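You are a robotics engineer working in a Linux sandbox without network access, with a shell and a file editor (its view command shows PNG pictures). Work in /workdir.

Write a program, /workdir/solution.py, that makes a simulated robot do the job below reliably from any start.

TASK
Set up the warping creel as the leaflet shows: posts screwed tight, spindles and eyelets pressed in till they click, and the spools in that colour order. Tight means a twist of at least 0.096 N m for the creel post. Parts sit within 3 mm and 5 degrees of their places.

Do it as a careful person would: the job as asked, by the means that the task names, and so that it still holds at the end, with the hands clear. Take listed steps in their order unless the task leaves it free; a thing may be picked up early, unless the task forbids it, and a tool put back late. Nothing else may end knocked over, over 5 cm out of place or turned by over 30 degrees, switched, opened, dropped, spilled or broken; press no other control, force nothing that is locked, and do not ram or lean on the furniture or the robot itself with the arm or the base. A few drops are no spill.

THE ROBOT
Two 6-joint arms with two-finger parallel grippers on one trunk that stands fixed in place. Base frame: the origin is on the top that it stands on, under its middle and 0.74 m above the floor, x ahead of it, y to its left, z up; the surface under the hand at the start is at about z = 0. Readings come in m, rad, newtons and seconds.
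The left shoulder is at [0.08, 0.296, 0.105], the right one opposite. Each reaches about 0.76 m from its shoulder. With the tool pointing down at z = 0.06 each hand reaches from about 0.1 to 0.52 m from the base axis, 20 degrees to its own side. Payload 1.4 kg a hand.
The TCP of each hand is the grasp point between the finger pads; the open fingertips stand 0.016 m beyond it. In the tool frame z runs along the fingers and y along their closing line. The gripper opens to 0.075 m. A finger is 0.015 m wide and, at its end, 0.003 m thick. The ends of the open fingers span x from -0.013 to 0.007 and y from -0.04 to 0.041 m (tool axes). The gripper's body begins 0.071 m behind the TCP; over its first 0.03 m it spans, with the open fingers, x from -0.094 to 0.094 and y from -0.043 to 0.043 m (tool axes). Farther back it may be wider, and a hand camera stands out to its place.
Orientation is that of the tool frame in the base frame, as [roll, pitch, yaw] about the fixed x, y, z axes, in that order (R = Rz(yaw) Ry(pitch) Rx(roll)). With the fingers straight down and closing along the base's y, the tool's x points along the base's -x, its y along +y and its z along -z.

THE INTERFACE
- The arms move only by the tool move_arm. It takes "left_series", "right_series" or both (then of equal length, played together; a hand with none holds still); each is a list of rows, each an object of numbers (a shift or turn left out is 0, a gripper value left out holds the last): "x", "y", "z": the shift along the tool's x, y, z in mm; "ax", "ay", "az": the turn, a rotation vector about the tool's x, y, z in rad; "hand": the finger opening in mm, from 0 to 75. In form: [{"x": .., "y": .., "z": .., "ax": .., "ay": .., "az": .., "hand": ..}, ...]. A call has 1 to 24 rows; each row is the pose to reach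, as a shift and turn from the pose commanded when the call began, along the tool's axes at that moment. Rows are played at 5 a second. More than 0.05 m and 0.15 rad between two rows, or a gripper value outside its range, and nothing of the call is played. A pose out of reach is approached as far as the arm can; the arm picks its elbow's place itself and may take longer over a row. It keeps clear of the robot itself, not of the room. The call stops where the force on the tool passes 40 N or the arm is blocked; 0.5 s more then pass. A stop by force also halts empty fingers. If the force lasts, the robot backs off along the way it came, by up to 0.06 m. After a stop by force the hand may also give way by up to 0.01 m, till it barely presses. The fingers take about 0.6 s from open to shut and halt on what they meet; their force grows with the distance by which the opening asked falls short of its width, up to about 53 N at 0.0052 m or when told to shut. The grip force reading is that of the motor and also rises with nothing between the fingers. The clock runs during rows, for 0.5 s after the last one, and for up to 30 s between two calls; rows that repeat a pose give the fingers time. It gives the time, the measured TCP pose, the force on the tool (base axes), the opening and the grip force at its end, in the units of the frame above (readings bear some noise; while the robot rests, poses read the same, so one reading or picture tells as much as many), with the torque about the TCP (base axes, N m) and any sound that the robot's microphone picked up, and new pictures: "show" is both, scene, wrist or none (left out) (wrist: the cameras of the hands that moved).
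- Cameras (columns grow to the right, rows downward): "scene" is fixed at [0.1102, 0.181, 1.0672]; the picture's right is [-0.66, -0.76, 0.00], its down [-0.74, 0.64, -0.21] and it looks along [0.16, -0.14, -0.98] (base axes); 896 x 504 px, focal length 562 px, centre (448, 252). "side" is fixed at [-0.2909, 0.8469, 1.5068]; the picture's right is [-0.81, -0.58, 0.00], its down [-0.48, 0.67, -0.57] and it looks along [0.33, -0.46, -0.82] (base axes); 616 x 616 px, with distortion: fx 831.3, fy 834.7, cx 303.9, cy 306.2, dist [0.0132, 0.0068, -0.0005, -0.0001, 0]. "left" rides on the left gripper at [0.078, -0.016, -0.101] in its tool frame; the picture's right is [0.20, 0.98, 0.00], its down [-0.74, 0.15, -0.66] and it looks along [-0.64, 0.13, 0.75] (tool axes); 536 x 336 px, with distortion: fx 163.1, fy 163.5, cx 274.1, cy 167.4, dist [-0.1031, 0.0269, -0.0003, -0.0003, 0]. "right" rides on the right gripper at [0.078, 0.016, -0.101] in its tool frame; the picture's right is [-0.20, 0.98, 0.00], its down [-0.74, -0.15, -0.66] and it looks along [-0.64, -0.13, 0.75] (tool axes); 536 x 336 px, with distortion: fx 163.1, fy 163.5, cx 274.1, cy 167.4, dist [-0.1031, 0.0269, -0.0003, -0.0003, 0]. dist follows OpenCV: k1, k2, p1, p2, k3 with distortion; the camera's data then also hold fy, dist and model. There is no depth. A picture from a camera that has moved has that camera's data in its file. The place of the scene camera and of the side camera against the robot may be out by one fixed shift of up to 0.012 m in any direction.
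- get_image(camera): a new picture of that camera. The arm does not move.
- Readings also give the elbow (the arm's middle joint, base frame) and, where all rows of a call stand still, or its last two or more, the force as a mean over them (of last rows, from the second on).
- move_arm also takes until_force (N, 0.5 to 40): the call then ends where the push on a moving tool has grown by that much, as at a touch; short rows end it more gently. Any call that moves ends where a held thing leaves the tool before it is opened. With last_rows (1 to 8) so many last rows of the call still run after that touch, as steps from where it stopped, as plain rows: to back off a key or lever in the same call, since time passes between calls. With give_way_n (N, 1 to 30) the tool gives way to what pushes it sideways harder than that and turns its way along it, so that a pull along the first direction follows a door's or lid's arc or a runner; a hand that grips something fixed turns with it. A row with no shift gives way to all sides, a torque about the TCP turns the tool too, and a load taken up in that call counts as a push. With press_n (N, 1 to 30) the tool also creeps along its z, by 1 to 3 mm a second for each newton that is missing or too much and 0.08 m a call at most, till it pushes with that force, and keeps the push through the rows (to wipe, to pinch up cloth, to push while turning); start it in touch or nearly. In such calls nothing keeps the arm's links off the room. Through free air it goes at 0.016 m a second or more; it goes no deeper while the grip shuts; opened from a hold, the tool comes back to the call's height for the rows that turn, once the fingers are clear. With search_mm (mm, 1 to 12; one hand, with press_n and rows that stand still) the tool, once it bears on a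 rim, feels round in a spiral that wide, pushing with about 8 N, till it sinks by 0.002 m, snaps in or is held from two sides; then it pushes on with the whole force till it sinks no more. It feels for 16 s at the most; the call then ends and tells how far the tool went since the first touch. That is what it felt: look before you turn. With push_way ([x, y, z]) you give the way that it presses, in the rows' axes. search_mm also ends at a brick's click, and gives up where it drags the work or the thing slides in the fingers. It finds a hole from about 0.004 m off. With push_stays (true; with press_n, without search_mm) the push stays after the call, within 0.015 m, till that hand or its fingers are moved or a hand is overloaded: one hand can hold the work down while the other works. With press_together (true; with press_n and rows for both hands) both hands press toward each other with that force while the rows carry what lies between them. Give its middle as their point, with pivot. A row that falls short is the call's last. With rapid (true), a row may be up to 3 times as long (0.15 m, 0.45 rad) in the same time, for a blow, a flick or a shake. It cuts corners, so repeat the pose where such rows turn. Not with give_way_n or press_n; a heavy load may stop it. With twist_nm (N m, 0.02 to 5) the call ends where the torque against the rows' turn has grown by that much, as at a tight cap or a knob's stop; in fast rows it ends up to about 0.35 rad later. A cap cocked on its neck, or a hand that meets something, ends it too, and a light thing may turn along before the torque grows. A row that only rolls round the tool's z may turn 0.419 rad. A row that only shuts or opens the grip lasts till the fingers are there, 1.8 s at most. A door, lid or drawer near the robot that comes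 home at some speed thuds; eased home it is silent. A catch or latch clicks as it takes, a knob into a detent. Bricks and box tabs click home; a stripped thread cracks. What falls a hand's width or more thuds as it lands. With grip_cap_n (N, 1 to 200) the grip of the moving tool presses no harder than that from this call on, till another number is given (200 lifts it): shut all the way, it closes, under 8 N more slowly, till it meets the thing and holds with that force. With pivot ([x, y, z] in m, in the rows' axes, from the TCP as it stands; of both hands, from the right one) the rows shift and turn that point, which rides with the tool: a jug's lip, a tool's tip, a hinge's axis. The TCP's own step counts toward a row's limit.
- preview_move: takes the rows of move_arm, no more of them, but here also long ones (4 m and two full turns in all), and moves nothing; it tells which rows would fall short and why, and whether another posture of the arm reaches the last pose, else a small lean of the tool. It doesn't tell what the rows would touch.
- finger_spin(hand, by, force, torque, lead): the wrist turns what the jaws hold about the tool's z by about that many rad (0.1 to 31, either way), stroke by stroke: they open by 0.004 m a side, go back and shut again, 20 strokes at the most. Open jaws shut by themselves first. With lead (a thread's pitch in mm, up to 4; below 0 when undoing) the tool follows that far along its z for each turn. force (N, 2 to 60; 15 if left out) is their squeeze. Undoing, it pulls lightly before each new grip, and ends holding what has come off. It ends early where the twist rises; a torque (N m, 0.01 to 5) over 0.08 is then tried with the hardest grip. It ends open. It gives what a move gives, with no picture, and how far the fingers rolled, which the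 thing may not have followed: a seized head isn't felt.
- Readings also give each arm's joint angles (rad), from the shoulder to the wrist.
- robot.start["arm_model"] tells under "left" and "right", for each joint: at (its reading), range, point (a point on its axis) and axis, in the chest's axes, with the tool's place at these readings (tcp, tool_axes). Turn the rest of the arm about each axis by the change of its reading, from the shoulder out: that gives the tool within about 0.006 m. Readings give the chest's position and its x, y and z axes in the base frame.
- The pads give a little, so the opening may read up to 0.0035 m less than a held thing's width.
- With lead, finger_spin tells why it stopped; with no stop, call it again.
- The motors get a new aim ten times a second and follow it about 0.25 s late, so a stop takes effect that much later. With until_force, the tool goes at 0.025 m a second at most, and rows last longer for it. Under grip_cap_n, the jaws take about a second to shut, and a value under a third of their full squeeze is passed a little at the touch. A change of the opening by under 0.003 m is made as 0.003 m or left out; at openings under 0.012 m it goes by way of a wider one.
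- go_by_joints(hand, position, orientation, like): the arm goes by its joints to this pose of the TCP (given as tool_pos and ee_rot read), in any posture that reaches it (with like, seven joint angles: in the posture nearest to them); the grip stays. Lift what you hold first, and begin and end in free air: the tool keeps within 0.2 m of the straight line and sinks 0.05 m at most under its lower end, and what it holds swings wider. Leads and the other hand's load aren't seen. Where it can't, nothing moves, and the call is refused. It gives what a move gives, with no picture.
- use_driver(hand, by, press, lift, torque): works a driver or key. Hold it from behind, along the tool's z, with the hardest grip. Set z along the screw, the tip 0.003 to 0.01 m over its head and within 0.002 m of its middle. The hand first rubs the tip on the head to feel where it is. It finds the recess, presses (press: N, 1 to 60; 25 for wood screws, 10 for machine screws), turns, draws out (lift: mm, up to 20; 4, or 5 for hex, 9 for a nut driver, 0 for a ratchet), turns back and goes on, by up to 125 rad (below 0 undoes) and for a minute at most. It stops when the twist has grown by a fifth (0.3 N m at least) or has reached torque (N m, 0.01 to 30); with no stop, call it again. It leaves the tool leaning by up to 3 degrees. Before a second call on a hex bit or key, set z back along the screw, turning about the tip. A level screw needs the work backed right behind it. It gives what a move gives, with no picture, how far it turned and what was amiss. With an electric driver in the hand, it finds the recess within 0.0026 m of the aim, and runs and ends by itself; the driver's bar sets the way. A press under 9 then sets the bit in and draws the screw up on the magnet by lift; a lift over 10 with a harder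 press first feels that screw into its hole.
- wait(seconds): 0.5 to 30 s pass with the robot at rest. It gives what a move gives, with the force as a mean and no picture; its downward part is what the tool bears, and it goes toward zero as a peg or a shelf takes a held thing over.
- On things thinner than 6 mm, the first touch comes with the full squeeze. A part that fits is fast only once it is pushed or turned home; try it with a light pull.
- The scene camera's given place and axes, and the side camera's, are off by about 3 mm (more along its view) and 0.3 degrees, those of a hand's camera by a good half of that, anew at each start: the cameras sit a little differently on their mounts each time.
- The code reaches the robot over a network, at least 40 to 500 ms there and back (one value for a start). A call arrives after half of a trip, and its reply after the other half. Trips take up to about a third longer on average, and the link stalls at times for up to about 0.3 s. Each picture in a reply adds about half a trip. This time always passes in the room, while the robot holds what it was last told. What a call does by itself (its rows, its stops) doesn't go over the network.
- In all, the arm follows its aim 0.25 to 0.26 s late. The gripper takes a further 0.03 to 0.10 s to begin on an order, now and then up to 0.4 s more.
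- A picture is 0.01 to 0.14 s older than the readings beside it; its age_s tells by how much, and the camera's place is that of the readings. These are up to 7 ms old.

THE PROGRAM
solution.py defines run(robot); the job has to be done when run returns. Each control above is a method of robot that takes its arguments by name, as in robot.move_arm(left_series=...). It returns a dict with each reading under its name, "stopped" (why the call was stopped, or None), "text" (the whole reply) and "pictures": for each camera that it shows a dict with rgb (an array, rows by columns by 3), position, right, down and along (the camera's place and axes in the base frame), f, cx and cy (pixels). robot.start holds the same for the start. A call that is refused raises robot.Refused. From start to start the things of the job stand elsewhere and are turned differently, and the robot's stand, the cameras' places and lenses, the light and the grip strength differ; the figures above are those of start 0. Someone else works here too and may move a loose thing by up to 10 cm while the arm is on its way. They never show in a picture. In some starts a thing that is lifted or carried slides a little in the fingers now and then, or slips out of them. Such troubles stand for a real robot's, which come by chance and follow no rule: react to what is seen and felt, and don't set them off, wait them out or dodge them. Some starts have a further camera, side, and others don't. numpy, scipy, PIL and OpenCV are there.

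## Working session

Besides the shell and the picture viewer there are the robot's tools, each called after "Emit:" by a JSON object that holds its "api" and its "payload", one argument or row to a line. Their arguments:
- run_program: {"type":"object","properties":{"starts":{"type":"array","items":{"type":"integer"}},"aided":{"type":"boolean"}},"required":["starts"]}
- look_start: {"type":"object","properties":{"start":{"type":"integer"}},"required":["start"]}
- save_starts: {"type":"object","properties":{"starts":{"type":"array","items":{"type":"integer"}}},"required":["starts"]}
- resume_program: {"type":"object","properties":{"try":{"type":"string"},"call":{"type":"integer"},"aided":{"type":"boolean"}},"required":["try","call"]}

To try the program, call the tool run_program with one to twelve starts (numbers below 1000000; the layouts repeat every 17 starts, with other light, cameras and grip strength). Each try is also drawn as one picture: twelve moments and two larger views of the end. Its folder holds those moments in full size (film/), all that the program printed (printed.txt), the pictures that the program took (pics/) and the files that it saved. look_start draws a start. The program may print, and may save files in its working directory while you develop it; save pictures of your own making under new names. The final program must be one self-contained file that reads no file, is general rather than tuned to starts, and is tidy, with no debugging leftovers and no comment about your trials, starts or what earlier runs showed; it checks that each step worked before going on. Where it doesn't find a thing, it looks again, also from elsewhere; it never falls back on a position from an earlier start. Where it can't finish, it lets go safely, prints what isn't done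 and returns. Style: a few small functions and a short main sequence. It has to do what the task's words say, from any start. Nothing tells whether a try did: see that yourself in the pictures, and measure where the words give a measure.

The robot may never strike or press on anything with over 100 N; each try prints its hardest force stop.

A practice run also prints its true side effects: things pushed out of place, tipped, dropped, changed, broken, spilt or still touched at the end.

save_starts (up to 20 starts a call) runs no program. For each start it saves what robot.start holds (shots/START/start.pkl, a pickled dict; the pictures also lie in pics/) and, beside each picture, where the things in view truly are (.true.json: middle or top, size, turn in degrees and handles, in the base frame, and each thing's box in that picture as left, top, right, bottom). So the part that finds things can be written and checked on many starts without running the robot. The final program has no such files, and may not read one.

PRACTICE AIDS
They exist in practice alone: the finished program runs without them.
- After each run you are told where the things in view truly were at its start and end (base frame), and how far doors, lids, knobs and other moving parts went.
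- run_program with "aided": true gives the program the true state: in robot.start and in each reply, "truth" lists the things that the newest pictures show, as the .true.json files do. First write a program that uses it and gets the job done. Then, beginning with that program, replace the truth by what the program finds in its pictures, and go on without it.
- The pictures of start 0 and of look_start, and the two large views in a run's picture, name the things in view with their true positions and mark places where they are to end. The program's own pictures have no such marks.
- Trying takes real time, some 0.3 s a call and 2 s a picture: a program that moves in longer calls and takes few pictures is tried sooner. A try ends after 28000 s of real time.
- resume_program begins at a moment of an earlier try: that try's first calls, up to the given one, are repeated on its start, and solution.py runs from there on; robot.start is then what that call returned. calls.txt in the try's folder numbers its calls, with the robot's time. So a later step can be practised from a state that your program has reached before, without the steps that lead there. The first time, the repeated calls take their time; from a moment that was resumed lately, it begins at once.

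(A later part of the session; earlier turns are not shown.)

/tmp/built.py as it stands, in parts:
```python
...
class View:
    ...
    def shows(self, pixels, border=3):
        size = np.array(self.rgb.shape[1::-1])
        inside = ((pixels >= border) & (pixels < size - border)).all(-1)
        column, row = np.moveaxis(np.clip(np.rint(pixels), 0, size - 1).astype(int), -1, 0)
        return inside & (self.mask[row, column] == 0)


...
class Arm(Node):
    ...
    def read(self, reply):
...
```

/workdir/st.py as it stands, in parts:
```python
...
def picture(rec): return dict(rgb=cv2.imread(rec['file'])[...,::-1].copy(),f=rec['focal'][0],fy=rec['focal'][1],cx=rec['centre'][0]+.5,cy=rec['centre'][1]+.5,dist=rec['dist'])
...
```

```bash
cd /workdir; cat src/c2_find.py; cat build.py
```

```text
from c_track import *

# ---------------------------------------------------------------- finding things in pictures

COLOURS = ('blue', 'red', 'yellow', 'white')
# The tilts at which a kind of thing may be met, each with its spread (both in degrees) and its weight.
UPRIGHT, LYING = (0, 0, 1), (90, 7, 1)
STANCES = {'leaflet': [(30, 0.3, 1)], 'rail': [UPRIGHT, UPRIGHT, UPRIGHT, (90, 0, 0.8)],
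           'post': [UPRIGHT, UPRIGHT, LYING], 'spindle': [LYING, LYING, LYING, UPRIGHT],
           'eyelet': [(90, 0.3, 1), (90, 0.3, 1), (74, 0.3, 1), (74, 0.3, 1), (80, 7, 0.85), (0, 0, 1.1), (180, 0, 0.65)],
           **dict.fromkeys(COLOURS, [UPRIGHT, UPRIGHT, LYING])}
FIELD = np.array([[-0.05, -0.65], [0.68, 1.0]])
CELL = 5 * MM
GRID = np.stack(np.meshgrid(*(np.arange(lo + CELL / 2, hi, CELL) for lo, hi in FIELD.T), [0]), -1)[:, :, 0]
RIVALS = TINTS[[COLOUR[name] for name in ('table', 'cherry', 'birch', 'china', 'blue', 'red', 'yellow')]]


def in_field(points):
    return ((points[..., :2] > FIELD[0]) & (points[..., :2] < FIELD[1])).all(-1)


def bare_table(view):
    """The cells of the grid at which a view, from steeply enough above, shows the bare table."""
    pixels, steep = view.project(GRID), unit(view.pose[:3, 3] - GRID)[..., 2] > 0.35
    return steep & view.shows(pixels) & (view.sample(view.table(), pixels, cv2.INTER_NEAREST) > 0)


def on_map(grid, points):
    """Values of a map of the field at points."""
    size = np.array(grid.shape[::-1])
    cell = np.clip((np.nan_to_num(points[..., :2]) - FIELD[0]) / (FIELD[1] - FIELD[0]) * size, 0, size - 1).astype(int)
    return grid[cell[..., 1], cell[..., 0]]


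class Ground:
    """The height of the table and of the flat things on it."""

    def __init__(self, world):
        self.heights = np.zeros(np.rint((FIELD[1] - FIELD[0]) / MM).astype(int)[::-1], np.float32)
        tops = [apply(thing.pose, [(lo[0], lo[1], hi[2]), (hi[0], lo[1], hi[2]), hi, (lo[0], hi[1], hi[2])])
                for thing in world.seen if thing.pose[2, 2] > 0.99 for lo, hi in thing.shape.boxes]
        for top in sorted(tops, key=lambda top: top[0, 2]):
            cv2.fillConvexPoly(self.heights, np.rint((top[:, :2] - FIELD[0]) / MM).astype(np.int32), float(top[:, 2].mean()))
        self.limits = cv2.erode(self.heights, np.ones((5, 5))), cv2.dilate(self.heights, np.ones((13, 13)))

    def at(self, points):
        return on_map(self.heights, points)

    def rest(self, shape, places):
        """Poses of a shape let down at places (x, y, yaw, tilt, perch); an upright peg is taken to stand in a hole.

        Beside a step in the ground, the perch tells how far up that step a rod lies, from 0 to 1."""
        m = pose(places[:, :3] * [1, 1, 0], Z * places[:, 2:3]) @ pose((0, 0, 0), shape.tips_about * places[:, 3:4])
        m[:, 2, 3] = 0 if shape.rods else self.at(places) - apply(m, shape.bounds)[..., 2].min(1)
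        if shape.rods:
            z, radius = np.array([(z, r) for z0, z1, r, _ in shape.rods for z in np.linspace(z0, z1, 5)]).T
            axis = apply(m, z[:, None] * Z)
            low, high = ((on_map(limit, axis) + radius * np.abs(np.sin(places[:, 3:4])) - axis[..., 2]).max(1) for limit in self.limits)
            m[:, 2, 3] = low + places[:, 4].clip(0, 1) * (high - low)
        m[:, 2, 3] = np.where(np.cos(places[:, 3]) > 0.8, self.at(places), m[:, 2, 3])
        return m


def barred(world):
    """The cells of the grid that the robot or the wall stands on."""
    return np.any([thing.shape.distance(apply(inv(thing.pose), GRID + 0.02 * Z)) < 0
                   for thing in world.things if thing.kind in ('foot', 'mast', 'wall')], 0)


def clutter_gap(world, ground):
    """A map of the signed distance from whatever is large and is neither bare table nor a known thing."""
    eye = np.array([0.3, 0.2, 50])
    covered = world.cast(eye, unit(GRID - eye).reshape(-1, 3))[0].reshape(world.bare.shape) < norm(GRID - eye, axis=2) - MM
    other = ~(world.bare | covered | barred(world) | (ground.at(GRID) > 0))
    large, stout = (cv2.morphologyEx(other.astype(np.uint8), cv2.MORPH_OPEN, cv2.getStructuringElement(cv2.MORPH_ELLIPSE, (n, n)))
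                    for n in (13, 7))
    for _ in range(4):
        large = cv2.dilate(large, np.ones((3, 3))) & stout
    return (cv2.distanceTransform(1 - large, cv2.DIST_L2, 3) - cv2.distanceTransform(large, cv2.DIST_L2, 3)) * CELL


class Clues:
    """The edges of a view that the known things don't account for, next to pixels of a shape's colour."""

    def __init__(self, world, view, shape):
        self.view, self.shape, size = view, shape, view.mask.shape[::-1]
        grid = np.stack(np.meshgrid(*(np.arange(1.5, n, 4) for n in size)), -1)
        rays = view.rays(grid)
        depth, colour = world.cast(view.pose[:3, 3], rays)
        depth = np.minimum(depth, 9)
        self.depth, within, paper = (cv2.resize(a.reshape(grid.shape[:2]).astype(np.float32), size) for a in
                                     (depth, in_field(view.pose[:3, 3] + rays * depth[:, None]), colour == COLOUR['label']))
        self.known = view.mask | (paper > 0.1)
        self.explain(world, world.seen)
        self.table, bare, smooth = np.zeros_like(view.mask), view.table() * (within > 0.5), view.balanced()
        if bare.any():
            cv2.fillConvexPoly(self.table, cv2.convexHull(cv2.findNonZero(bare)), 1)
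        self.table = cv2.dilate(self.table, np.ones((25, 25))) * (within > 0.5)
        tint, light = chroma(smooth), smooth.mean(2) - LEVELS[shape.colour].mean()
        own, *others = (np.square(tint - each) @ np.ones(3, np.float32) for each in (TINTS[shape.colour], *RIVALS))
        vivid = float(norm(TINTS[shape.colour]))
        keenness = 0.5 if shape.rods else 0.25
        self.likeness = np.exp(-keenness * (own / (0.13 + 0.3 * vivid) ** 2 + np.maximum(own - np.min(others, 0), 0) / 0.2 ** 2
                                            + np.minimum(light + 0.45, 0) ** 2 / (0.15 + 0.8 * vivid) ** 2)) * (paper < 0.1)
        self.relief, self.glare = self.likeness, view.glare()
        if shape.colour == COLOUR['china']:
            self.likeness = np.maximum(self.likeness, self.glare * (paper < 0.1))
            self.relief = self.likeness * (1 + 3 * np.maximum(cv2.GaussianBlur(view.log[..., 2], (0, 0), 0.5) - 5.2, 0))
        dx, dy = (cv2.Scharr(view.log, -1, *order) / 32 for order in ((1, 0), (0, 1)))
        field = np.stack([(dx * dx - dy * dy).sum(2), 2 * (dx * dy).sum(2)], -1) / ((dx * dx + dy * dy).sum(2) + 0.07 ** 2)[..., None]
        field *= (cv2.dilate(self.likeness, np.ones((5, 5))) * (self.known == 0))[..., None]
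        self.field, self.blur = field, None

    def explain(self, world, things):
        """Rule out the edges of these things as clues."""
        if things:
            edges = Edges(world, self.view, things)
            for pixel, normal, length in zip(edges.pixels, edges.normal, edges.length):
                ends = np.rint(pixel + np.outer([-0.6, 0.6], normal[::-1] * [1, -1]) * length).astype(int)
                cv2.line(self.known, tuple(ends[0]), tuple(ends[1]), 1, 2)

    def blurred(self, blur):
        if blur != self.blur:
            self.blur, self.soft = blur, np.clip(cv2.GaussianBlur(self.field, (0, 0), blur) * (0.75 + 0.6 * blur), -1, 1)
        return self.soft

    def sees(self, points, pixels):
        behind = norm(points - self.view.pose[:3, 3], axis=-1) - self.view.sample(self.depth, pixels)
        return self.view.shows(pixels) & (behind < 0.008)

    def filling(self, poses):
        """For each pose how many points of the core the view should show, and how many have the right colour."""
        points = apply(poses, self.shape.core)
        pixels = self.view.project(points)
        shown = self.sees(points, pixels)
        return np.stack([shown.sum(1), (shown * np.minimum(2 * self.view.sample(self.likeness, pixels), 1)).sum(1)])

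    def support(self, poses, blur):
        """For each pose the length of outline that the view should show, and how much of it it does show."""
        view, rows, out = self.view, self.shape.sketch, np.zeros((2, len(poses)))
        inside = view.shows(view.project(apply(poses, rows[::9, :3]))).any(1)
        poses = poses[inside]
        eye = np.einsum('nji,nj->ni', poses[:, :3, :3], view.pose[:3, 3] - poses[:, :3, 3])
        if self.shape.rods:
            poses, eye = poses @ about_z(np.arctan2(eye[:, 1], eye[:, 0])), np.c_[norm(eye[:, :2], axis=1), 0 * eye[:, 0], eye[:, 2]]
        sight = eye[:, None] - rows[:, :3]
        faces = np.stack([(sight * rows[:, 6:9]).sum(2), (sight * rows[:, 9:12]).sum(2)]) / norm(sight, axis=2)
        facing = (faces.max(0) > 0.12) * np.where((faces.min(0) > 0.2) & bool(self.shape.rods), 0.4, 1)
        points = apply(poses, rows[:, :3])
        pixels = view.project(points)
        along = view.project(apply(poses, rows[:, :3] + rows[:, 3:6])) - pixels
        length = norm(along, axis=2) + 1e-6
        c, s = np.moveaxis(along, -1, 0) / length
        field, fresh = view.sample(self.blurred(blur), pixels), view.sample(self.known, pixels, cv2.INTER_NEAREST) == 0
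        response = field[..., 0] * (s * s - c * c) - field[..., 1] * 2 * c * s
        if self.shape.rods:
            across = unit(view.project(apply(poses, rows[:, :3] + MM * (rows[:, 6:9] + rows[:, 9:12]))) - pixels) * (0.8 + blur)
            step = view.sample(self.relief, pixels - across) - view.sample(self.relief, pixels + across)
            response = np.maximum(response, np.minimum(1.3 * step, 1) - 0.2)
            facing = facing * (1 - 0.7 * view.sample(self.glare, pixels + across) * (1 - np.maximum(response, 0)))
        weight = facing * self.sees(points, pixels) * np.minimum(length, 6) / 6
        out[:, inside] = (weight * np.where(fresh, 1, 0.5)).sum(1), (weight * fresh * response).sum(1)
        return out

    def guesses(self, ground, stances, rng, n):
        """Places, with the spread and weight of their stance, at which a piece of the outline lies on an edge of the view."""
        view, field = self.view, self.blurred(1.5)
        odds = (np.square(field).sum(2) * self.table).ravel().astype(float) + 1e-12
        row, column = np.unravel_index(rng.choice(len(odds), n, p=odds / odds.sum()), self.table.shape)
        pixels, angle = np.c_[column, row].astype(float), np.arctan2(*field[row, column].T[::-1]) / 2 + np.pi / 2
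        rays, beside = (r / np.maximum(-r[:, 2:], 0.05) for r in (view.rays(pixels), view.rays(pixels + heading(angle)[:, :2])))
        tilt, sway, weight = (np.array(stances)[rng.integers(len(stances), size=n)] * [DEG, DEG, 1]).T
        tilt = tilt + sway * rng.normal(size=n)
        piece = self.shape.sketch[rng.integers(len(self.shape.sketch), size=n)]
        tangent = np.einsum('nij,nj->ni', pose((0, 0, 0), self.shape.tips_about * tilt[:, None])[:, :3, :3], piece[:, 3:6])
        yaw = np.arctan2(*(beside - rays).T[1::-1]) - np.arctan2(*tangent.T[1::-1]) + np.pi * rng.integers(2, size=n)
        behind = view.pose[:3, 3] + unit(rays) * self.depth[row, column, None]
        places = np.c_[behind[:, :2], yaw, tilt, rng.uniform(-0.3, 0.7, n), sway, weight]
        for _ in range(2):
            points = apply(ground.rest(self.shape, places), piece[:, None, :3])[:, 0]
            places[:, :2] += view.pose[:2, 3] + rays[:, :2] * (view.pose[2, 3] - points[:, 2:]) - points[:, :2]
        return places


class Search:
    """A search in some views for things of a kind that aren't yet known."""

    def __init__(self, world, views, kind, keep=48):
        self.world, self.shape, self.ground, self.stances = world, SHAPES[kind], Ground(world), STANCES.get(kind, [UPRIGHT])
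        self.clues = [Clues(world, view, self.shape) for view in views]
        self.plain = np.clip(clutter_gap(world, self.ground) / world.berth, 0.15, 1) * ~barred(world)
        self.rng, (lo, hi) = world.rng, self.shape.bounds
        self.ends, self.size = np.array([lo, hi]) * (Z if self.shape.rods else 1), norm(hi - lo)
        seeds = []
        for clue in self.clues:
            places = clue.guesses(self.ground, self.stances, self.rng, 3000 if self.shape.rods else 6000)
            seeds.append(self.choose(places, keep, 1.5, [clue]))
        self.places = np.vstack(seeds)
        for blur, step, share in ((3, 5, 2), (3, 3.5, 1), (1.5, 2.5, 1), (1.5, 1.5, 0.7), (0.7, 1, 0.5), (0.7, 0.5, 0.5)):
            self.places = self.choose(self.places, int(share * keep), blur)
            for _ in range(3):
                self.places = self.improved(self.places, blur, step * MM)

    def odds(self, poses):
        """A peg is unlikely to stand upright where the ground is too low to have a hole."""
        return np.where((poses[..., 2, 2] > 0.8) & (poses[..., 2, 3] < 0.02) & (self.ends[0, 2] < 0), 0.3, 1)

    def support(self, places, blur, clues=None):
        poses = self.ground.rest(self.shape, places)
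        support = sum(clue.support(poses, blur) for clue in clues or self.clues)
        support[1] *= places[:, 6]
        if self.shape.rods:
            shown, right = sum(clue.filling(poses) for clue in self.clues)
            support[1] *= (0.3 + 0.7 * right / (shown + 1)) * on_map(self.plain, places) * self.odds(poses)
        for shape, spot in self.world.phantoms:
            support[1, norm(apply(poses, self.ends).mean(1) - spot, axis=1) < 0.2 * self.size] *= 0.7 if shape is self.shape else 1
        return support

    def merit(self, places, *arguments):
        return np.where(in_field(places), [-0.25, 1] @ self.support(places, *arguments), -np.inf)

    def choose(self, places, n, *arguments):
        """The best places, no two of them alike."""
        marks, chosen = apply(self.ground.rest(self.shape, places), self.ends), []
        for i in np.argsort(-self.merit(places, *arguments))[:12 * n]:
            if len(chosen) < n and (norm(marks[chosen] - marks[i], axis=2).max(1) > 0.008 + 0.08 * self.size).all():
                chosen.append(i)
        return places[chosen]

    def improved(self, places, blur, step, n=8):
        tries, rng = np.repeat(places[:, None], n, 1), self.rng
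        slide = heading(tries[:, 1, 2] + np.pi / 2 * rng.integers(2, size=len(tries)))[:, :2]
        tries[:, 1, :2] += slide * rng.normal(size=(len(tries), 1)) * 0.15 * self.size
        moves = rng.normal(size=tries.shape) * step * (np.arange(n) > 1)[:, None]
        tries[..., :3] += moves[..., :3] * [1, 1, 1.5 / self.size]
        tries[..., 3] += moves[..., 3] * 200 * tries[..., 5]
        tries[..., 4] = (tries[..., 4] + moves[..., 4] * 120).clip(0, 1)
        return tries[np.arange(len(tries)), self.merit(np.vstack(tries), blur).reshape(-1, n).argmax(1)]

    def rivals(self, where, n=24):
        """For each stance the best pose about this one, and the stance's weight."""
        for tilt, sway, weight in sorted(set(self.stances)):
            yaw, middle = np.arange(n) * 2 * np.pi / n, apply(where, self.ends.mean(0))
            spots = middle - heading(yaw) * np.sin(tilt * DEG) * self.ends.mean(0)[2]
            places = np.c_[spots[:, :2], yaw, np.tile([tilt * DEG, 0.3, sway * DEG, weight], (n, 1))]
            for blur, step in [(1.5, 2)] * 3 + [(0.7, 1)] * 3 + [(0.7, 0.5)] * 2:
                places = self.improved(places, blur, step * MM)
            rival = self.ground.rest(self.shape, places)[self.merit(places, 0.7).argmax()]
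            yield rival, weight * self.odds(rival)

    def best(self):
        """The likeliest pose that is left, with the outline that the views should show of it and do show."""
        for clue in self.clues:
            clue.explain(self.world, [thing for thing in self.world.things if thing.shape is self.shape])
        poses, merit = self.ground.rest(self.shape, self.places), self.merit(self.places, 0.7)
        for thing in self.world.seen if self.shape.rods else []:
            merit[(thing.shape.distance(apply(inv(thing.pose) @ poses, self.shape.core[-3:])) < -MM).any(1)] = -np.inf
        i = merit.argmax()
        return poses[i], *self.support(self.places[i:i + 1], 0.7)[:, 0] * np.isfinite(merit[i])
"""dev: concatenates src into the final program"""
import re,ast,sys
ORDER='a_geo b_shape c_track c2_find d_arm e_plan f_grasp g_look h_skill i_main'.split()
out=[]
for name in ORDER:
    lines=[l for l in open('/workdir/src/%s.py'%name).read().split('\n') if not re.match(r'from [a-i]2?_\w+ import \*',l) and not l.endswith('# dev') and not re.match(r'\s*log\(',l)]
    out.append('\n'.join(lines).strip('\n'))
text='\n\n\n'.join(out)+'\n'
text=re.sub(r'\n{4,}','\n\n\n',text)
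names=[t.id for n in ast.parse(text).body if isinstance(n,ast.Assign) for x in n.targets for t in ast.walk(x) if isinstance(t,ast.Name)]+[n.name for n in ast.parse(text).body if hasattr(n,'name')]
assert len(names)==len(set(names)),[n for n in names if names.count(n)>1]
print('unused:',[n for n in names if len(re.findall(r'\b%s\b'%n,text))<2])
assert not re.search(r'(?<![\w.])log\(',text)
open(sys.argv[1] if len(sys.argv)>1 else '/workdir/solution.py','w').write(text); print(len(text.split('\n')),'lines',len(text),'bytes')
```

```bash
cd /workdir; python - <<'E'
p='src/a_geo.py'; s=open(p).read()
if not s.startswith('"""'):
    s='''"""Sets up the warping creel as its leaflet shows.

The program keeps a model of the things and of both arms and fits it to the edges in every picture. It reads the
colour order from the leaflet and then fills the creel's seats one after the other: it fetches the part, guides it in
under the other hand's camera, and screws it till it is tight or presses it till it clicks. A step that doesn't work
out raises Snag; the hands are then emptied, the things are looked for again and the step is tried anew.
"""
'''+s
    open(p,'w').write(s)
E
python build.py; python -m pyflakes solution.py 2>/dev/null | head; grep -n -E "open\(|pickle|truth|print\(|# " solution.py | cut -c1-190; awk 'length>150' solution.py | wc -l; rm -rf src_038; cp -r src src_038; cp solution.py built_038.py
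```

```text
unused: []
2348 lines 121460 bytes
17:# ---------------------------------------------------------------- geometry and kinematics
116:# ---------------------------------------------------------------- shapes of the things
339:# ---------------------------------------------------------------- the model of the work place
682:# ---------------------------------------------------------------- finding things in pictures
685:# The tilts at which a kind of thing may be met, each with its spread (both in degrees) and its weight.
941:# ---------------------------------------------------------------- the arms
946:# How far each joint trails its aim by friction and for a N m of weight, and how well that is known beforehand.
950:# An arm's unknowns: shift and turn of its foot, and for each joint its offset, its give for a N m and its play.
1138:# ---------------------------------------------------------------- keeping clear
1327:# ---------------------------------------------------------------- choosing a grasp
1331:# For each kind of thing: the spots (x, z) at which to hold it, how far beyond the TCP these may lie, its width, the spare
1332:# opening, the squeeze, its heights over home as it enters its seat and as it is let go, and its tilt when put down.
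1339:# Grips that serve only to get a thing out of a tight place.
1344:# The hold is the tool in the frame of the thing, once that frame is turned by the turn.
1546:# ---------------------------------------------------------------- looking
1551:# The share of its outline that a find has to show, where that isn't the usual one.
1554:# Where the leaflet draws the spools, from left to right, in two of its panels.
1861:# ---------------------------------------------------------------- handling the parts
2331:            print('The hands may not be clear, as %s.' % snag)
2334:# ---------------------------------------------------------------- the job
2343:        print('The creel is set up.')
2345:        print('Not finished, as %s. Still to be mounted: %s.' % (snag, ', '.join(s.kind for s in seats if not s.done) or 'all parts'))
1
```

Emit:
{"api": "run_program", "payload": {
  "starts": [97,98,99,100,101,102,103,104,106,107,108,109],
  "aided": false
}}

```text
start 97: the program ran to its end; ended at 702 s after 177 calls; force stops 0; side effects: none; picture: runs/038_start97/film.png
truly, at the start (base frame, m): warp spool middle [0.36, 0.043, 0.044], turned -149.0 degrees; warp spool middle [0.413, 0.192, 0.036], turned 159.0 degrees; warp spool middle [0.355, 0.119, 0.044], turned 72.0 degrees; warp spool middle [0.28, -0.028, 0.044], turned -2.0 degrees; guide rail middle [0.307, 0.726, 0.018], turned 0.0 degrees; creel spindle middle [0.196, 0.822, 0.011], turned -66.0 degrees; creel spindle middle [0.362, 0.781, 0.015], turned 171.0 degrees; creel spindle middle [0.285, 0.786, 0.017], turned 81.0 degrees; creel spindle middle [0.12, 0.639, 0.016], turned 136.0 degrees; creel post middle [0.352, 0.59, 0.104], turned -90.0 degrees; creel post middle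 [0.352, 0.66, 0.104], turned -90.0 degrees; guide eyelet middle [0.407, -0.032, 0.017], turned 56.0 degrees; guide eyelet middle [0.17, 0.145, 0.022], turned -126.0 degrees; guide eyelet middle [0.182, 0.017, 0.025], turned -90.0 degrees; guide eyelet middle [0.265, 0.031, 0.018], turned 139.0 degrees; towel middle [0.411, -0.212, 0.02], its own corners [[0.465, -0.298, 0.001], [0.46, -0.2, 0.001], [0.372, -0.145, 0.001], [0.344, -0.216, 0.001]], 17% lying open
truly, at the end (base frame, m): warp spool middle [0.36, 0.043, 0.044], turned -149.0 degrees; warp spool middle [0.413, 0.192, 0.036], turned 159.0 degrees; warp spool middle [0.355, 0.119, 0.044], turned 72.0 degrees; warp spool middle [0.28, -0.028, 0.044], turned -2.0 degrees; guide rail middle [0.307, 0.726, 0.018], turned 0.0 degrees; creel spindle middle [0.196, 0.822, 0.011], turned -66.0 degrees; creel spindle middle [0.362, 0.781, 0.015], turned 171.0 degrees; creel spindle middle [0.285, 0.786, 0.017], turned 81.0 degrees; creel spindle middle [0.12, 0.639, 0.016], turned 136.0 degrees; creel post middle [0.352, 0.59, 0.104], turned -90.0 degrees; creel post middle [0.352, 0.66, 0.104], turned -90.0 degrees; guide eyelet middle [0.407, -0.032, 0.017], turned 56.0 degrees; guide eyelet middle [0.17, 0.145, 0.022], turned -126.0 degrees; guide eyelet middle [0.182, 0.017, 0.025], turned -90.0 degrees; guide eyelet middle [0.265, 0.031, 0.018], turned 139.0 degrees; creel base middle [0.287, 0.35, 0.017], turned -90.0 degrees
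Not finished, as no yellow is to be seen. Still to be mounted: all parts.

start 98: the program ran to its end; ended at 2870 s after 1250 calls; force stops 0; side effects: none; picture: runs/038_start98/film.png
truly, at the start (base frame, m): warp spool middle [0.362, -0.205, 0.044], turned -90.0 degrees; warp spool middle [0.279, -0.129, 0.044], turned 2.0 degrees; warp spool middle [0.359, -0.079, 0.044], turned 109.0 degrees; warp spool middle [0.267, -0.205, 0.044], turned -90.0 degrees; guide rail middle [0.307, 0.526, 0.018], turned 0.0 degrees; creel spindle middle [0.415, 0.451, 0.019], turned -50.0 degrees; creel spindle middle [0.373, 0.324, 0.011], turned -108.0 degrees; creel spindle middle [0.268, 0.33, 0.011], turned -104.0 degrees; creel spindle middle [0.262, 0.46, 0.067], turned -90.0 degrees; creel post middle [0.352, 0.39, 0.104], turned -90.0 degrees; creel post middle [0.352, 0.46, 0.104], turned -90.0 degrees; guide eyelet middle [0.184, -0.038, 0.009], turned -132.0 degrees; guide eyelet middle [0.247, -0.241, 0.017], turned 49.0 degrees; guide eyelet middle [0.208, -0.015, 0.009], turned -16.0 degrees; guide eyelet middle [0.339, -0.253, 0.017], turned 88.0 degrees; spindle board middle [0.307, 0.46, 0.014], turned -90.0 degrees
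truly, at the end (base frame, m): warp spool middle [0.258, 0.176, 0.075], turned -35.0 degrees; warp spool middle [0.257, 0.108, 0.075], turned -25.0 degrees; warp spool middle [0.258, 0.043, 0.075], turned 79.0 degrees; warp spool middle [0.255, -0.023, 0.075], turned -97.0 degrees; guide rail middle [0.257, 0.076, 0.193], turned -91.0 degrees; creel spindle middle [0.257, 0.043, 0.072], turned -161.0 degrees; creel spindle middle [0.256, -0.023, 0.072], turned -149.0 degrees; creel spindle middle [0.257, 0.109, 0.072], turned 178.0 degrees; creel spindle middle [0.258, 0.175, 0.072], turned 38.0 degrees; creel post middle [0.258, 0.218, 0.109], turned -51.0 degrees; creel post middle [0.256, -0.066, 0.109], turned -151.0 degrees; guide eyelet middle [0.257, 0.043, 0.202], turned -119.0 degrees; guide eyelet middle [0.258, 0.175, 0.202], turned 65.0 degrees; guide eyelet middle [0.256, -0.023, 0.202], turned -24.0 degrees; guide eyelet middle [0.258, 0.109, 0.202], turned -17.0 degrees; spindle board middle [0.307, 0.46, 0.014], turned -90.0 degrees
The creel is set up.

start 99: the program ran to its end; ended at 2377 s after 1062 calls; force stops 0; side effects: none; picture: runs/038_start99/film.png
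truly, at the start (base frame, m): warp spool middle [0.329, -0.039, 0.044], turned 86.0 degrees; warp spool middle [0.266, 0.031, 0.044], turned -94.0 degrees; warp spool middle [0.36, 0.055, 0.044], turned 128.0 degrees; warp spool middle [0.26, -0.059, 0.044], turned -94.0 degrees; guide rail middle [0.307, 0.676, 0.018], turned 0.0 degrees; creel spindle middle [0.232, 0.764, 0.011], turned -95.0 degrees; creel spindle middle [0.303, 0.752, 0.016], turned 31.0 degrees; creel spindle middle [0.124, 0.591, 0.011], turned -176.0 degrees; creel spindle middle [0.436, 0.544, 0.02], turned -61.0 degrees; creel post middle [0.352, 0.54, 0.104], turned -90.0 degrees; creel post middle [0.352, 0.61, 0.104], turned -90.0 degrees; guide eyelet middle [0.317, -0.098, 0.018], turned 19.0 degrees; guide eyelet middle [0.214, 0.144, 0.01], turned -128.0 degrees; guide eyelet middle [0.204, -0.083, 0.018], turned -87.0 degrees; guide eyelet middle [0.209, 0.005, 0.018], turned -91.0 degrees; towel middle [0.411, -0.262, 0.02], its own corners [[0.465, -0.348, 0.001], [0.46, -0.25, 0.001], [0.372, -0.195, 0.001], [0.344, -0.266, 0.001]], 17% lying open
truly, at the end (base frame, m): warp spool middle [0.287, 0.398, 0.075], turned 138.0 degrees; warp spool middle [0.289, 0.334, 0.075], turned 26.0 degrees; warp spool middle [0.287, 0.266, 0.075], turned 94.0 degrees; warp spool middle [0.288, 0.201, 0.075], turned -115.0 degrees; guide rail middle [0.289, 0.3, 0.193], turned 90.0 degrees; creel spindle middle [0.288, 0.267, 0.072], turned 59.0 degrees; creel spindle middle [0.288, 0.333, 0.072], turned 24.0 degrees; creel spindle middle [0.288, 0.399, 0.072], turned -85.0 degrees; creel spindle middle [0.288, 0.201, 0.072], turned 154.0 degrees; creel post middle [0.288, 0.158,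 0.109], turned -122.0 degrees; creel post middle [0.288, 0.442, 0.109], turned -117.0 degrees; guide eyelet middle [0.288, 0.333, 0.202], turned -143.0 degrees; guide eyelet middle [0.288, 0.399, 0.202], turned 147.0 degrees; guide eyelet middle [0.289, 0.267, 0.202], turned -119.0 degrees; guide eyelet middle [0.289, 0.201, 0.202], turned -40.0 degrees; creel base middle [0.288, 0.3, 0.017], turned -90.0 degrees
The creel is set up.

start 100: the program ran to its end; ended at 2190 s after 952 calls; force stops 0; side effects: none; picture: runs/038_start100/film.png
truly, at the start (base frame, m): warp spool middle [0.361, 0.02, 0.044], turned 56.0 degrees; warp spool middle [0.279, 0.095, 0.044], turned -85.0 degrees; warp spool middle [0.401, 0.119, 0.044], turned -41.0 degrees; warp spool middle [0.287, 0.005, 0.044], turned -85.0 degrees; guide rail middle [0.307, 0.726, 0.018], turned 0.0 degrees; creel spindle middle [0.417, 0.635, 0.019], turned -60.0 degrees; creel spindle middle [0.228, 0.784, 0.016], turned 75.0 degrees; creel spindle middle [0.096, 0.584, 0.011], turned -18.0 degrees; creel spindle middle [0.387, 0.782, 0.018], turned 153.0 degrees; creel post middle [0.352, 0.59, 0.104], turned -90.0 degrees; creel post middle [0.352, 0.66, 0.104], turned -90.0 degrees; guide eyelet middle [0.217, 0.141, 0.018], turned -79.0 degrees; guide eyelet middle [0.196, 0.066, 0.025], turned -85.0 degrees; guide eyelet middle [0.23, 0.085, 0.017], turned 48.0 degrees; guide eyelet middle [0.24, -0.026, 0.017], turned 5.0 degrees; towel middle [0.411, -0.212, 0.02], its own corners [[0.465, -0.298, 0.001], [0.46, -0.2, 0.001], [0.372, -0.145, 0.001], [0.344, -0.216, 0.001]], 17% lying open
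truly, at the end (base frame, m): warp spool middle [0.288, 0.449, 0.075], turned 124.0 degrees; warp spool middle [0.289, 0.382, 0.075], turned -32.0 degrees; warp spool middle [0.291, 0.317, 0.075], turned 11.0 degrees; warp spool middle [0.292, 0.251, 0.075], turned -115.0 degrees; guide rail middle [0.291, 0.349, 0.193], turned -89.0 degrees; creel spindle middle [0.292, 0.25, 0.072], turned -156.0 degrees; creel spindle middle [0.289, 0.382, 0.072], turned 124.0 degrees; creel spindle middle [0.288, 0.448, 0.072], turned -62.0 degrees; creel spindle middle [0.291, 0.316, 0.072], turned -151.0 degrees; creel post middle [0.287, 0.491, 0.109], turned -145.0 degrees; creel post middle [0.293, 0.207, 0.109], turned -152.0 degrees; guide eyelet middle [0.293, 0.25, 0.202], turned 138.0 degrees; guide eyelet middle [0.292, 0.316, 0.202], turned 69.0 degrees; guide eyelet middle [0.289, 0.448, 0.202], turned -178.0 degrees; guide eyelet middle [0.29, 0.382, 0.202], turned 149.0 degrees; creel base middle [0.29, 0.349, 0.017], turned -89.0 degrees
The creel is set up.

start 101: the program ran to its end; ended at 2454 s after 1133 calls; force stops 0; side effects: none; picture: runs/038_start101/film.png
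truly, at the start (base frame, m): warp spool middle [0.412, -0.155, 0.044], turned -90.0 degrees; warp spool middle [0.329, -0.038, 0.044], turned -96.0 degrees; warp spool middle [0.431, -0.057, 0.044], turned 71.0 degrees; warp spool middle [0.317, -0.155, 0.044], turned -90.0 degrees; guide rail middle [0.359, 0.566, 0.018], turned -174.0 degrees; creel spindle middle [0.371, 0.374, 0.011], turned -94.0 degrees; creel spindle middle [0.348, 0.635, 0.011], turned 61.0 degrees; creel spindle middle [0.494, 0.481, 0.017], turned -93.0 degrees; creel spindle middle [0.197, 0.389, 0.017], turned -37.0 degrees; creel post middle [0.402, 0.44, 0.104], turned -90.0 degrees; creel post middle [0.402, 0.51, 0.104], turned -90.0 degrees; guide eyelet middle [0.27, -0.15, 0.017], turned 69.0 degrees; guide eyelet middle [0.3, -0.086, 0.018], turned 76.0 degrees; guide eyelet middle [0.329, -0.195, 0.017], turned 99.0 degrees; guide eyelet middle [0.231, 0.016, 0.01], turned -3.0 degrees; towel middle [0.461, -0.362, 0.02], its own corners [[0.515, -0.448, 0.001], [0.51, -0.35, 0.001], [0.422, -0.295, 0.001], [0.394, -0.366, 0.001]], 17% lying open
truly, at the end (base frame, m): warp spool middle [0.338, 0.298, 0.075], turned 53.0 degrees; warp spool middle [0.339, 0.234, 0.075], turned -135.0 degrees; warp spool middle [0.339, 0.165, 0.075], turned 23.0 degrees; warp spool middle [0.338, 0.1, 0.075], turned -137.0 degrees; guide rail middle [0.339, 0.2, 0.193], turned 90.0 degrees; creel spindle middle [0.339, 0.233, 0.072], turned 100.0 degrees; creel spindle middle [0.338, 0.299, 0.072], turned -126.0 degrees; creel spindle middle [0.339, 0.101, 0.072], turned -170.0 degrees; creel spindle middle [0.339, 0.167, 0.072], turned 165.0 degrees; creel post middle [0.338, 0.342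, 0.109], turned -134.0 degrees; creel post middle [0.339, 0.058, 0.109], turned -175.0 degrees; guide eyelet middle [0.339, 0.233, 0.202], turned -101.0 degrees; guide eyelet middle [0.339, 0.167, 0.202], turned -79.0 degrees; guide eyelet middle [0.339, 0.299, 0.202], turned 124.0 degrees; guide eyelet middle [0.339, 0.101, 0.202], turned -169.0 degrees; spindle board middle [0.357, 0.51, 0.014], turned -90.0 degrees
The creel is set up.

start 102: the program ran to its end; ended at 2847 s after 1134 calls; force stops 0; side effects: none; picture: runs/038_start102/film.png
truly, at the start (base frame, m): warp spool middle [0.43, -0.31, 0.044], turned 59.0 degrees; warp spool middle [0.343, -0.199, 0.044], turned 158.0 degrees; warp spool middle [0.435, -0.202, 0.044], turned -52.0 degrees; warp spool middle [0.293, -0.294, 0.044], turned -45.0 degrees; guide rail middle [0.357, 0.426, 0.018], turned 0.0 degrees; creel spindle middle [0.152, 0.308, 0.011], turned 86.0 degrees; creel spindle middle [0.508, 0.374, 0.019], turned -67.0 degrees; creel spindle middle [0.198, 0.225, 0.011], turned -96.0 degrees; creel spindle middle [0.148, 0.362, 0.011], turned 86.0 degrees; creel post middle [0.402, 0.29, 0.104], turned -90.0 degrees; creel post middle [0.402, 0.36, 0.104], turned -90.0 degrees; guide eyelet middle [0.217, -0.13, 0.01], turned 179.0 degrees; guide eyelet middle [0.306, -0.354, 0.018], turned 89.0 degrees; guide eyelet middle [0.229, -0.366, 0.022], turned 147.0 degrees; guide eyelet middle [0.153, -0.209, 0.009], turned 77.0 degrees; spool board middle [0.337, -0.26, 0.013], turned -90.0 degrees
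truly, at the end (base frame, m): warp spool middle [0.336, 0.148, 0.075], turned 88.0 degrees; warp spool middle [0.331, 0.082, 0.075], turned -114.0 degrees; warp spool middle [0.327, 0.015, 0.075], turned 7.0 degrees; warp spool middle [0.322, -0.05, 0.075], turned -48.0 degrees; guide rail middle [0.329, 0.048, 0.193], turned -95.0 degrees; creel spindle middle [0.332, 0.081, 0.072], turned -6.0 degrees; creel spindle middle [0.326, 0.015, 0.072], turned -143.0 degrees; creel spindle middle [0.337, 0.147, 0.072], turned -164.0 degrees; creel spindle middle [0.321, -0.05, 0.072], turned -159.0 degrees; creel post middle [0.34, 0.19, 0.109], turned -118.0 degrees; creel post middle [0.318, -0.093, 0.109], turned -165.0 degrees; guide eyelet middle [0.327, 0.015, 0.202], turned -171.0 degrees; guide eyelet middle [0.322, -0.051, 0.202], turned -102.0 degrees; guide eyelet middle [0.337, 0.146, 0.202], turned 163.0 degrees; guide eyelet middle [0.332, 0.081, 0.202], turned 29.0 degrees; spindle board middle [0.357, 0.36, 0.014], turned -90.0 degrees
The creel is set up.

start 103: the program ran to its end; ended at 2000 s after 878 calls; force stops 0; side effects: none; picture: runs/038_start103/film.png
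truly, at the start (base frame, m): warp spool middle [0.343, -0.179, 0.044], turned 102.0 degrees; warp spool middle [0.293, -0.036, 0.044], turned 129.0 degrees; warp spool middle [0.418, 0.044, 0.036], turned -88.0 degrees; warp spool middle [0.267, -0.155, 0.044], turned -90.0 degrees; guide rail middle [0.307, 0.576, 0.018], turned 0.0 degrees; creel spindle middle [0.401, 0.505, 0.019], turned -44.0 degrees; creel spindle middle [0.095, 0.441, 0.011], turned 98.0 degrees; creel spindle middle [0.308, 0.641, 0.016], turned 54.0 degrees; creel spindle middle [0.43, 0.35, 0.011], turned -58.0 degrees; creel post middle [0.352, 0.44, 0.104], turned -90.0 degrees; creel post middle [0.352, 0.51, 0.104], turned -90.0 degrees; guide eyelet middle [0.215, -0.042, 0.018], turned 70.0 degrees; guide eyelet middle [0.182, -0.087, 0.025], turned -90.0 degrees; guide eyelet middle [0.218, -0.082, 0.018], turned -156.0 degrees; guide eyelet middle [0.177, -0.011, 0.02], turned -34.0 degrees; towel middle [0.411, -0.362, 0.02], its own corners [[0.465, -0.448, 0.001], [0.46, -0.35, 0.001], [0.372, -0.295, 0.001], [0.344, -0.366, 0.001]], 17% lying open
truly, at the end (base frame, m): warp spool middle [0.289, 0.299, 0.075], turned -172.0 degrees; warp spool middle [0.289, 0.233, 0.075], turned 103.0 degrees; warp spool middle [0.29, 0.167, 0.075], turned -64.0 degrees; warp spool middle [0.289, 0.1, 0.075], turned -39.0 degrees; guide rail middle [0.29, 0.2, 0.193], turned 90.0 degrees; creel spindle middle [0.29, 0.167, 0.072], turned -168.0 degrees; creel spindle middle [0.289, 0.101, 0.072], turned -159.0 degrees; creel spindle middle [0.29, 0.233, 0.072], turned -171.0 degrees; creel spindle middle [0.29, 0.299, 0.072], turned 86.0 degrees; creel post middle [0.29, 0.342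, 0.109], turned -126.0 degrees; creel post middle [0.289, 0.058, 0.109], turned -157.0 degrees; guide eyelet middle [0.291, 0.299, 0.202], turned -147.0 degrees; guide eyelet middle [0.29, 0.167, 0.202], turned 39.0 degrees; guide eyelet middle [0.29, 0.233, 0.202], turned -171.0 degrees; guide eyelet middle [0.29, 0.101, 0.202], turned 154.0 degrees; spindle board middle [0.307, 0.51, 0.014], turned -90.0 degrees
The creel is set up.

start 104: the program ran to its end; ended at 733 s after 181 calls; force stops 0; side effects: none; picture: runs/038_start104/film.png
truly, at the start (base frame, m): warp spool middle [0.429, -0.241, 0.044], turned 36.0 degrees; warp spool middle [0.456, -0.009, 0.036], turned 11.0 degrees; warp spool middle [0.412, -0.115, 0.044], turned -90.0 degrees; warp spool middle [0.342, -0.16, 0.044], turned -71.0 degrees; guide rail middle [0.357, 0.526, 0.018], turned 0.0 degrees; creel spindle middle [0.286, 0.63, 0.011], turned -119.0 degrees; creel spindle middle [0.199, 0.349, 0.018], turned -142.0 degrees; creel spindle middle [0.377, 0.592, 0.016], turned 22.0 degrees; creel spindle middle [0.435, 0.595, 0.011], turned 71.0 degrees; creel post middle [0.402, 0.39, 0.104], turned -90.0 degrees; creel post middle [0.402, 0.46, 0.104], turned -90.0 degrees; guide eyelet middle [0.209, -0.035, 0.01], turned -1.0 degrees; guide eyelet middle [0.293, -0.1, 0.018], turned -21.0 degrees; guide eyelet middle [0.232, -0.183, 0.025], turned -90.0 degrees; guide eyelet middle [0.265, -0.249, 0.018], turned 73.0 degrees; spindle board middle [0.357, 0.46, 0.014], turned -90.0 degrees
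truly, at the end (base frame, m): warp spool middle [0.429, -0.241, 0.044], turned 36.0 degrees; warp spool middle [0.456, -0.009, 0.036], turned 11.0 degrees; warp spool middle [0.412, -0.115, 0.044], turned -90.0 degrees; warp spool middle [0.342, -0.16, 0.044], turned -71.0 degrees; guide rail middle [0.357, 0.526, 0.018], turned 0.0 degrees; creel spindle middle [0.286, 0.63, 0.011], turned -119.0 degrees; creel spindle middle [0.199, 0.349, 0.018], turned -142.0 degrees; creel spindle middle [0.377, 0.592, 0.016], turned 22.0 degrees; creel spindle middle [0.435, 0.595, 0.011], turned 71.0 degrees; creel post middle [0.402, 0.39, 0.104], turned -90.0 degrees; creel post middle [0.402, 0.46, 0.104], turned -90.0 degrees; guide eyelet middle [0.209, -0.035, 0.01], turned -1.0 degrees; guide eyelet middle [0.293, -0.1, 0.018], turned -21.0 degrees; guide eyelet middle [0.232, -0.183, 0.025], turned -90.0 degrees; guide eyelet middle [0.265, -0.249, 0.018], turned 73.0 degrees; spindle board middle [0.357, 0.46, 0.014], turned -90.0 degrees
Not finished, as no yellow is to be seen. Still to be mounted: all parts.

start 106: the program ran to its end; ended at 1972 s after 875 calls; force stops 0; side effects: none; picture: runs/038_start106/film.png
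truly, at the start (base frame, m): warp spool middle [0.365, -0.194, 0.044], turned -86.0 degrees; warp spool middle [0.277, -0.078, 0.044], turned -19.0 degrees; warp spool middle [0.378, -0.106, 0.044], turned 17.0 degrees; warp spool middle [0.269, -0.237, 0.044], turned 79.0 degrees; guide rail middle [0.307, 0.526, 0.018], turned 0.0 degrees; creel spindle middle [0.267, 0.581, 0.017], turned 72.0 degrees; creel spindle middle [0.429, 0.456, 0.02], turned -45.0 degrees; creel spindle middle [0.156, 0.407, 0.02], turned 34.0 degrees; creel spindle middle [0.262, 0.46, 0.067], turned -90.0 degrees; creel post middle [0.352, 0.39, 0.104], turned -90.0 degrees; creel post middle [0.352, 0.46, 0.104], turned -90.0 degrees; guide eyelet middle [0.347, -0.224, 0.017], turned 105.0 degrees; guide eyelet middle [0.322, -0.217, 0.017], turned -5.0 degrees; guide eyelet middle [0.247, -0.175, 0.018], turned -114.0 degrees; guide eyelet middle [0.294, -0.151, 0.018], turned 174.0 degrees; towel middle [0.411, -0.412, 0.02], its own corners [[0.465, -0.498, 0.001], [0.46, -0.4, 0.001], [0.372, -0.345, 0.001], [0.344, -0.416, 0.001]], 17% lying open
truly, at the end (base frame, m): warp spool middle [0.288, 0.249, 0.075], turned -6.0 degrees; warp spool middle [0.287, 0.182, 0.075], turned -88.0 degrees; warp spool middle [0.287, 0.116, 0.075], turned -41.0 degrees; warp spool middle [0.285, 0.05, 0.075], turned 66.0 degrees; guide rail middle [0.287, 0.15, 0.193], turned -91.0 degrees; creel spindle middle [0.287, 0.183, 0.072], turned -162.0 degrees; creel spindle middle [0.288, 0.249, 0.072], turned -150.0 degrees; creel spindle middle [0.286, 0.117, 0.072], turned -132.0 degrees; creel spindle middle [0.285, 0.051, 0.072], turned 26.0 degrees; creel post middle [0.289, 0.292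, 0.109], turned -125.0 degrees; creel post middle [0.284, 0.008, 0.109], turned 160.0 degrees; guide eyelet middle [0.287, 0.183, 0.202], turned 26.0 degrees; guide eyelet middle [0.288, 0.249, 0.202], turned 179.0 degrees; guide eyelet middle [0.285, 0.051, 0.202], turned -164.0 degrees; guide eyelet middle [0.286, 0.117, 0.202], turned -176.0 degrees; spindle board middle [0.339, 0.433, 0.014], turned -89.0 degrees
The creel is set up.

start 107: the program ran to its end; ended at 2208 s after 964 calls; force stops 0; side effects: none; picture: runs/038_start107/film.png
truly, at the start (base frame, m): warp spool middle [0.389, -0.055, 0.044], turned 18.0 degrees; warp spool middle [0.454, 0.14, 0.036], turned -70.0 degrees; warp spool middle [0.442, 0.043, 0.044], turned 124.0 degrees; warp spool middle [0.299, -0.077, 0.044], turned 76.0 degrees; guide rail middle [0.357, 0.676, 0.018], turned 0.0 degrees; creel spindle middle [0.185, 0.636, 0.017], turned 113.0 degrees; creel spindle middle [0.458, 0.589, 0.019], turned -37.0 degrees; creel spindle middle [0.28, 0.732, 0.017], turned 123.0 degrees; creel spindle middle [0.234, 0.483, 0.011], turned -59.0 degrees; creel post middle [0.402, 0.54, 0.104], turned -90.0 degrees; creel post middle [0.402, 0.61, 0.104], turned -90.0 degrees; guide eyelet middle [0.229, 0.11, 0.01], turned -166.0 degrees; guide eyelet middle [0.272, 0.117, 0.01], turned 159.0 degrees; guide eyelet middle [0.289, 0.037, 0.018], turned 79.0 degrees; guide eyelet middle [0.328, -0.012, 0.018], turned 76.0 degrees; creel base middle [0.337, 0.3, 0.017], turned -90.0 degrees
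truly, at the end (base frame, m): warp spool middle [0.337, 0.399, 0.075], turned -143.0 degrees; warp spool middle [0.339, 0.334, 0.075], turned 92.0 degrees; warp spool middle [0.339, 0.266, 0.075], turned 85.0 degrees; warp spool middle [0.338, 0.2, 0.075], turned 54.0 degrees; guide rail middle [0.339, 0.299, 0.193], turned 90.0 degrees; creel spindle middle [0.339, 0.333, 0.072], turned 59.0 degrees; creel spindle middle [0.338, 0.201, 0.072], turned -164.0 degrees; creel spindle middle [0.338, 0.267, 0.072], turned -53.0 degrees; creel spindle middle [0.339, 0.399, 0.072], turned 179.0 degrees; creel post middle [0.339, 0.442, 0.109], turned -154.0 degrees; creel post middle [0.338, 0.158, 0.109], turned -128.0 degrees; guide eyelet middle [0.339, 0.332, 0.202], turned -134.0 degrees; guide eyelet middle [0.339, 0.398, 0.202], turned 160.0 degrees; guide eyelet middle [0.339, 0.266, 0.202], turned 168.0 degrees; guide eyelet middle [0.339, 0.2, 0.202], turned 146.0 degrees; creel base middle [0.339, 0.3, 0.017], turned -90.0 degrees
The creel is set up.

start 108: the program ran to its end; ended at 2188 s after 906 calls; force stops 0; side effects: cr eye is still touched; picture: runs/038_start108/film.png
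truly, at the start (base frame, m): warp spool middle [0.401, 0.001, 0.044], turned -87.0 degrees; warp spool middle [0.464, 0.229, 0.036], turned 173.0 degrees; warp spool middle [0.313, 0.113, 0.044], turned -124.0 degrees; warp spool middle [0.324, 0.015, 0.044], turned -70.0 degrees; guide rail middle [0.357, 0.726, 0.018], turned 0.0 degrees; creel spindle middle [0.209, 0.531, 0.011], turned -105.0 degrees; creel spindle middle [0.466, 0.611, 0.019], turned 132.0 degrees; creel spindle middle [0.436, 0.54, 0.017], turned -59.0 degrees; creel spindle middle [0.179, 0.662, 0.016], turned 150.0 degrees; creel post middle [0.402, 0.59, 0.104], turned -90.0 degrees; creel post middle [0.402, 0.66, 0.104], turned -90.0 degrees; guide eyelet middle [0.208, 0.147, 0.022], turned 148.0 degrees; guide eyelet middle [0.326, -0.043, 0.018], turned -42.0 degrees; guide eyelet middle [0.221, -0.031, 0.025], turned -57.0 degrees; guide eyelet middle [0.254, 0.035, 0.018], turned 154.0 degrees; creel base middle [0.337, 0.35, 0.017], turned -90.0 degrees
truly, at the end (base frame, m): warp spool middle [0.336, 0.447, 0.075], turned 129.0 degrees; warp spool middle [0.338, 0.382, 0.075], turned -161.0 degrees; warp spool middle [0.338, 0.317, 0.075], turned 69.0 degrees; warp spool middle [0.339, 0.25, 0.075], turned -85.0 degrees; guide rail middle [0.338, 0.349, 0.193], turned 91.0 degrees; creel spindle middle [0.337, 0.382, 0.072], turned -38.0 degrees; creel spindle middle [0.339, 0.25, 0.072], turned 80.0 degrees; creel spindle middle [0.338, 0.316, 0.072], turned -98.0 degrees; creel spindle middle [0.337, 0.448, 0.072], turned 88.0 degrees; creel post middle [0.336, 0.491, 0.109], turned -114.0 degrees; creel post middle [0.34, 0.207, 0.109], turned -137.0 degrees; guide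 eyelet middle [0.205, 0.142, 0.022], turned -116.0 degrees; guide eyelet middle [0.337, 0.448, 0.202], turned 146.0 degrees; guide eyelet middle [0.167, 0.445, 0.283], turned 157.0 degrees; guide eyelet middle [0.337, 0.382, 0.202], turned -167.0 degrees; creel base middle [0.338, 0.349, 0.017], turned -89.0 degrees
Not finished, as there is no way to put the eyelet down. Still to be mounted: eyelet, eyelet.
The hands may not be clear, as there is no way to put the eyelet down.

start 109: the program ran to its end; ended at 1875 s after 846 calls; force stops 0; side effects: none; picture: runs/038_start109/film.png
truly, at the start (base frame, m): warp spool middle [0.373, -0.139, 0.044], turned 20.0 degrees; warp spool middle [0.317, -0.061, 0.044], turned -101.0 degrees; warp spool middle [0.395, -0.032, 0.044], turned -116.0 degrees; warp spool middle [0.267, -0.155, 0.044], turned -90.0 degrees; guide rail middle [0.307, 0.576, 0.018], turned 0.0 degrees; creel spindle middle [0.4, 0.53, 0.019], turned 144.0 degrees; creel spindle middle [0.271, 0.375, 0.011], turned -88.0 degrees; creel spindle middle [0.394, 0.445, 0.021], turned 128.0 degrees; creel spindle middle [0.328, 0.636, 0.016], turned 77.0 degrees; creel post middle [0.352, 0.44, 0.104], turned -90.0 degrees; creel post middle [0.352, 0.51, 0.104], turned -90.0 degrees; guide eyelet middle [0.22, -0.141, 0.018], turned -42.0 degrees; guide eyelet middle [0.245, -0.05, 0.018], turned 8.0 degrees; guide eyelet middle [0.238, -0.208, 0.018], turned 105.0 degrees; guide eyelet middle [0.343, -0.2, 0.017], turned 74.0 degrees; towel middle [0.411, -0.362, 0.02], its own corners [[0.465, -0.448, 0.001], [0.46, -0.35, 0.001], [0.372, -0.295, 0.001], [0.344, -0.366, 0.001]], 17% lying open
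truly, at the end (base frame, m): warp spool middle [0.289, 0.3, 0.075], turned 115.0 degrees; warp spool middle [0.29, 0.233, 0.075], turned -54.0 degrees; warp spool middle [0.289, 0.167, 0.075], turned -93.0 degrees; warp spool middle [0.29, 0.1, 0.075], turned -152.0 degrees; guide rail middle [0.29, 0.2, 0.193], turned -90.0 degrees; creel spindle middle [0.29, 0.101, 0.072], turned 180.0 degrees; creel spindle middle [0.289, 0.299, 0.072], turned -33.0 degrees; creel spindle middle [0.29, 0.167, 0.072], turned -178.0 degrees; creel spindle middle [0.289, 0.233, 0.072], turned 137.0 degrees; creel post middle [0.289, 0.342, 0.109], turned -80.0 degrees; creel post middle [0.29, 0.058, 0.109], turned -178.0 degrees; guide eyelet middle [0.289, 0.299, 0.202], turned -163.0 degrees; guide eyelet middle [0.29, 0.167, 0.202], turned -45.0 degrees; guide eyelet middle [0.29, 0.233, 0.202], turned -55.0 degrees; guide eyelet middle [0.29, 0.101, 0.202], turned 179.0 degrees; spindle board middle [0.307, 0.511, 0.014], turned -90.0 degrees
The creel is set up.
```

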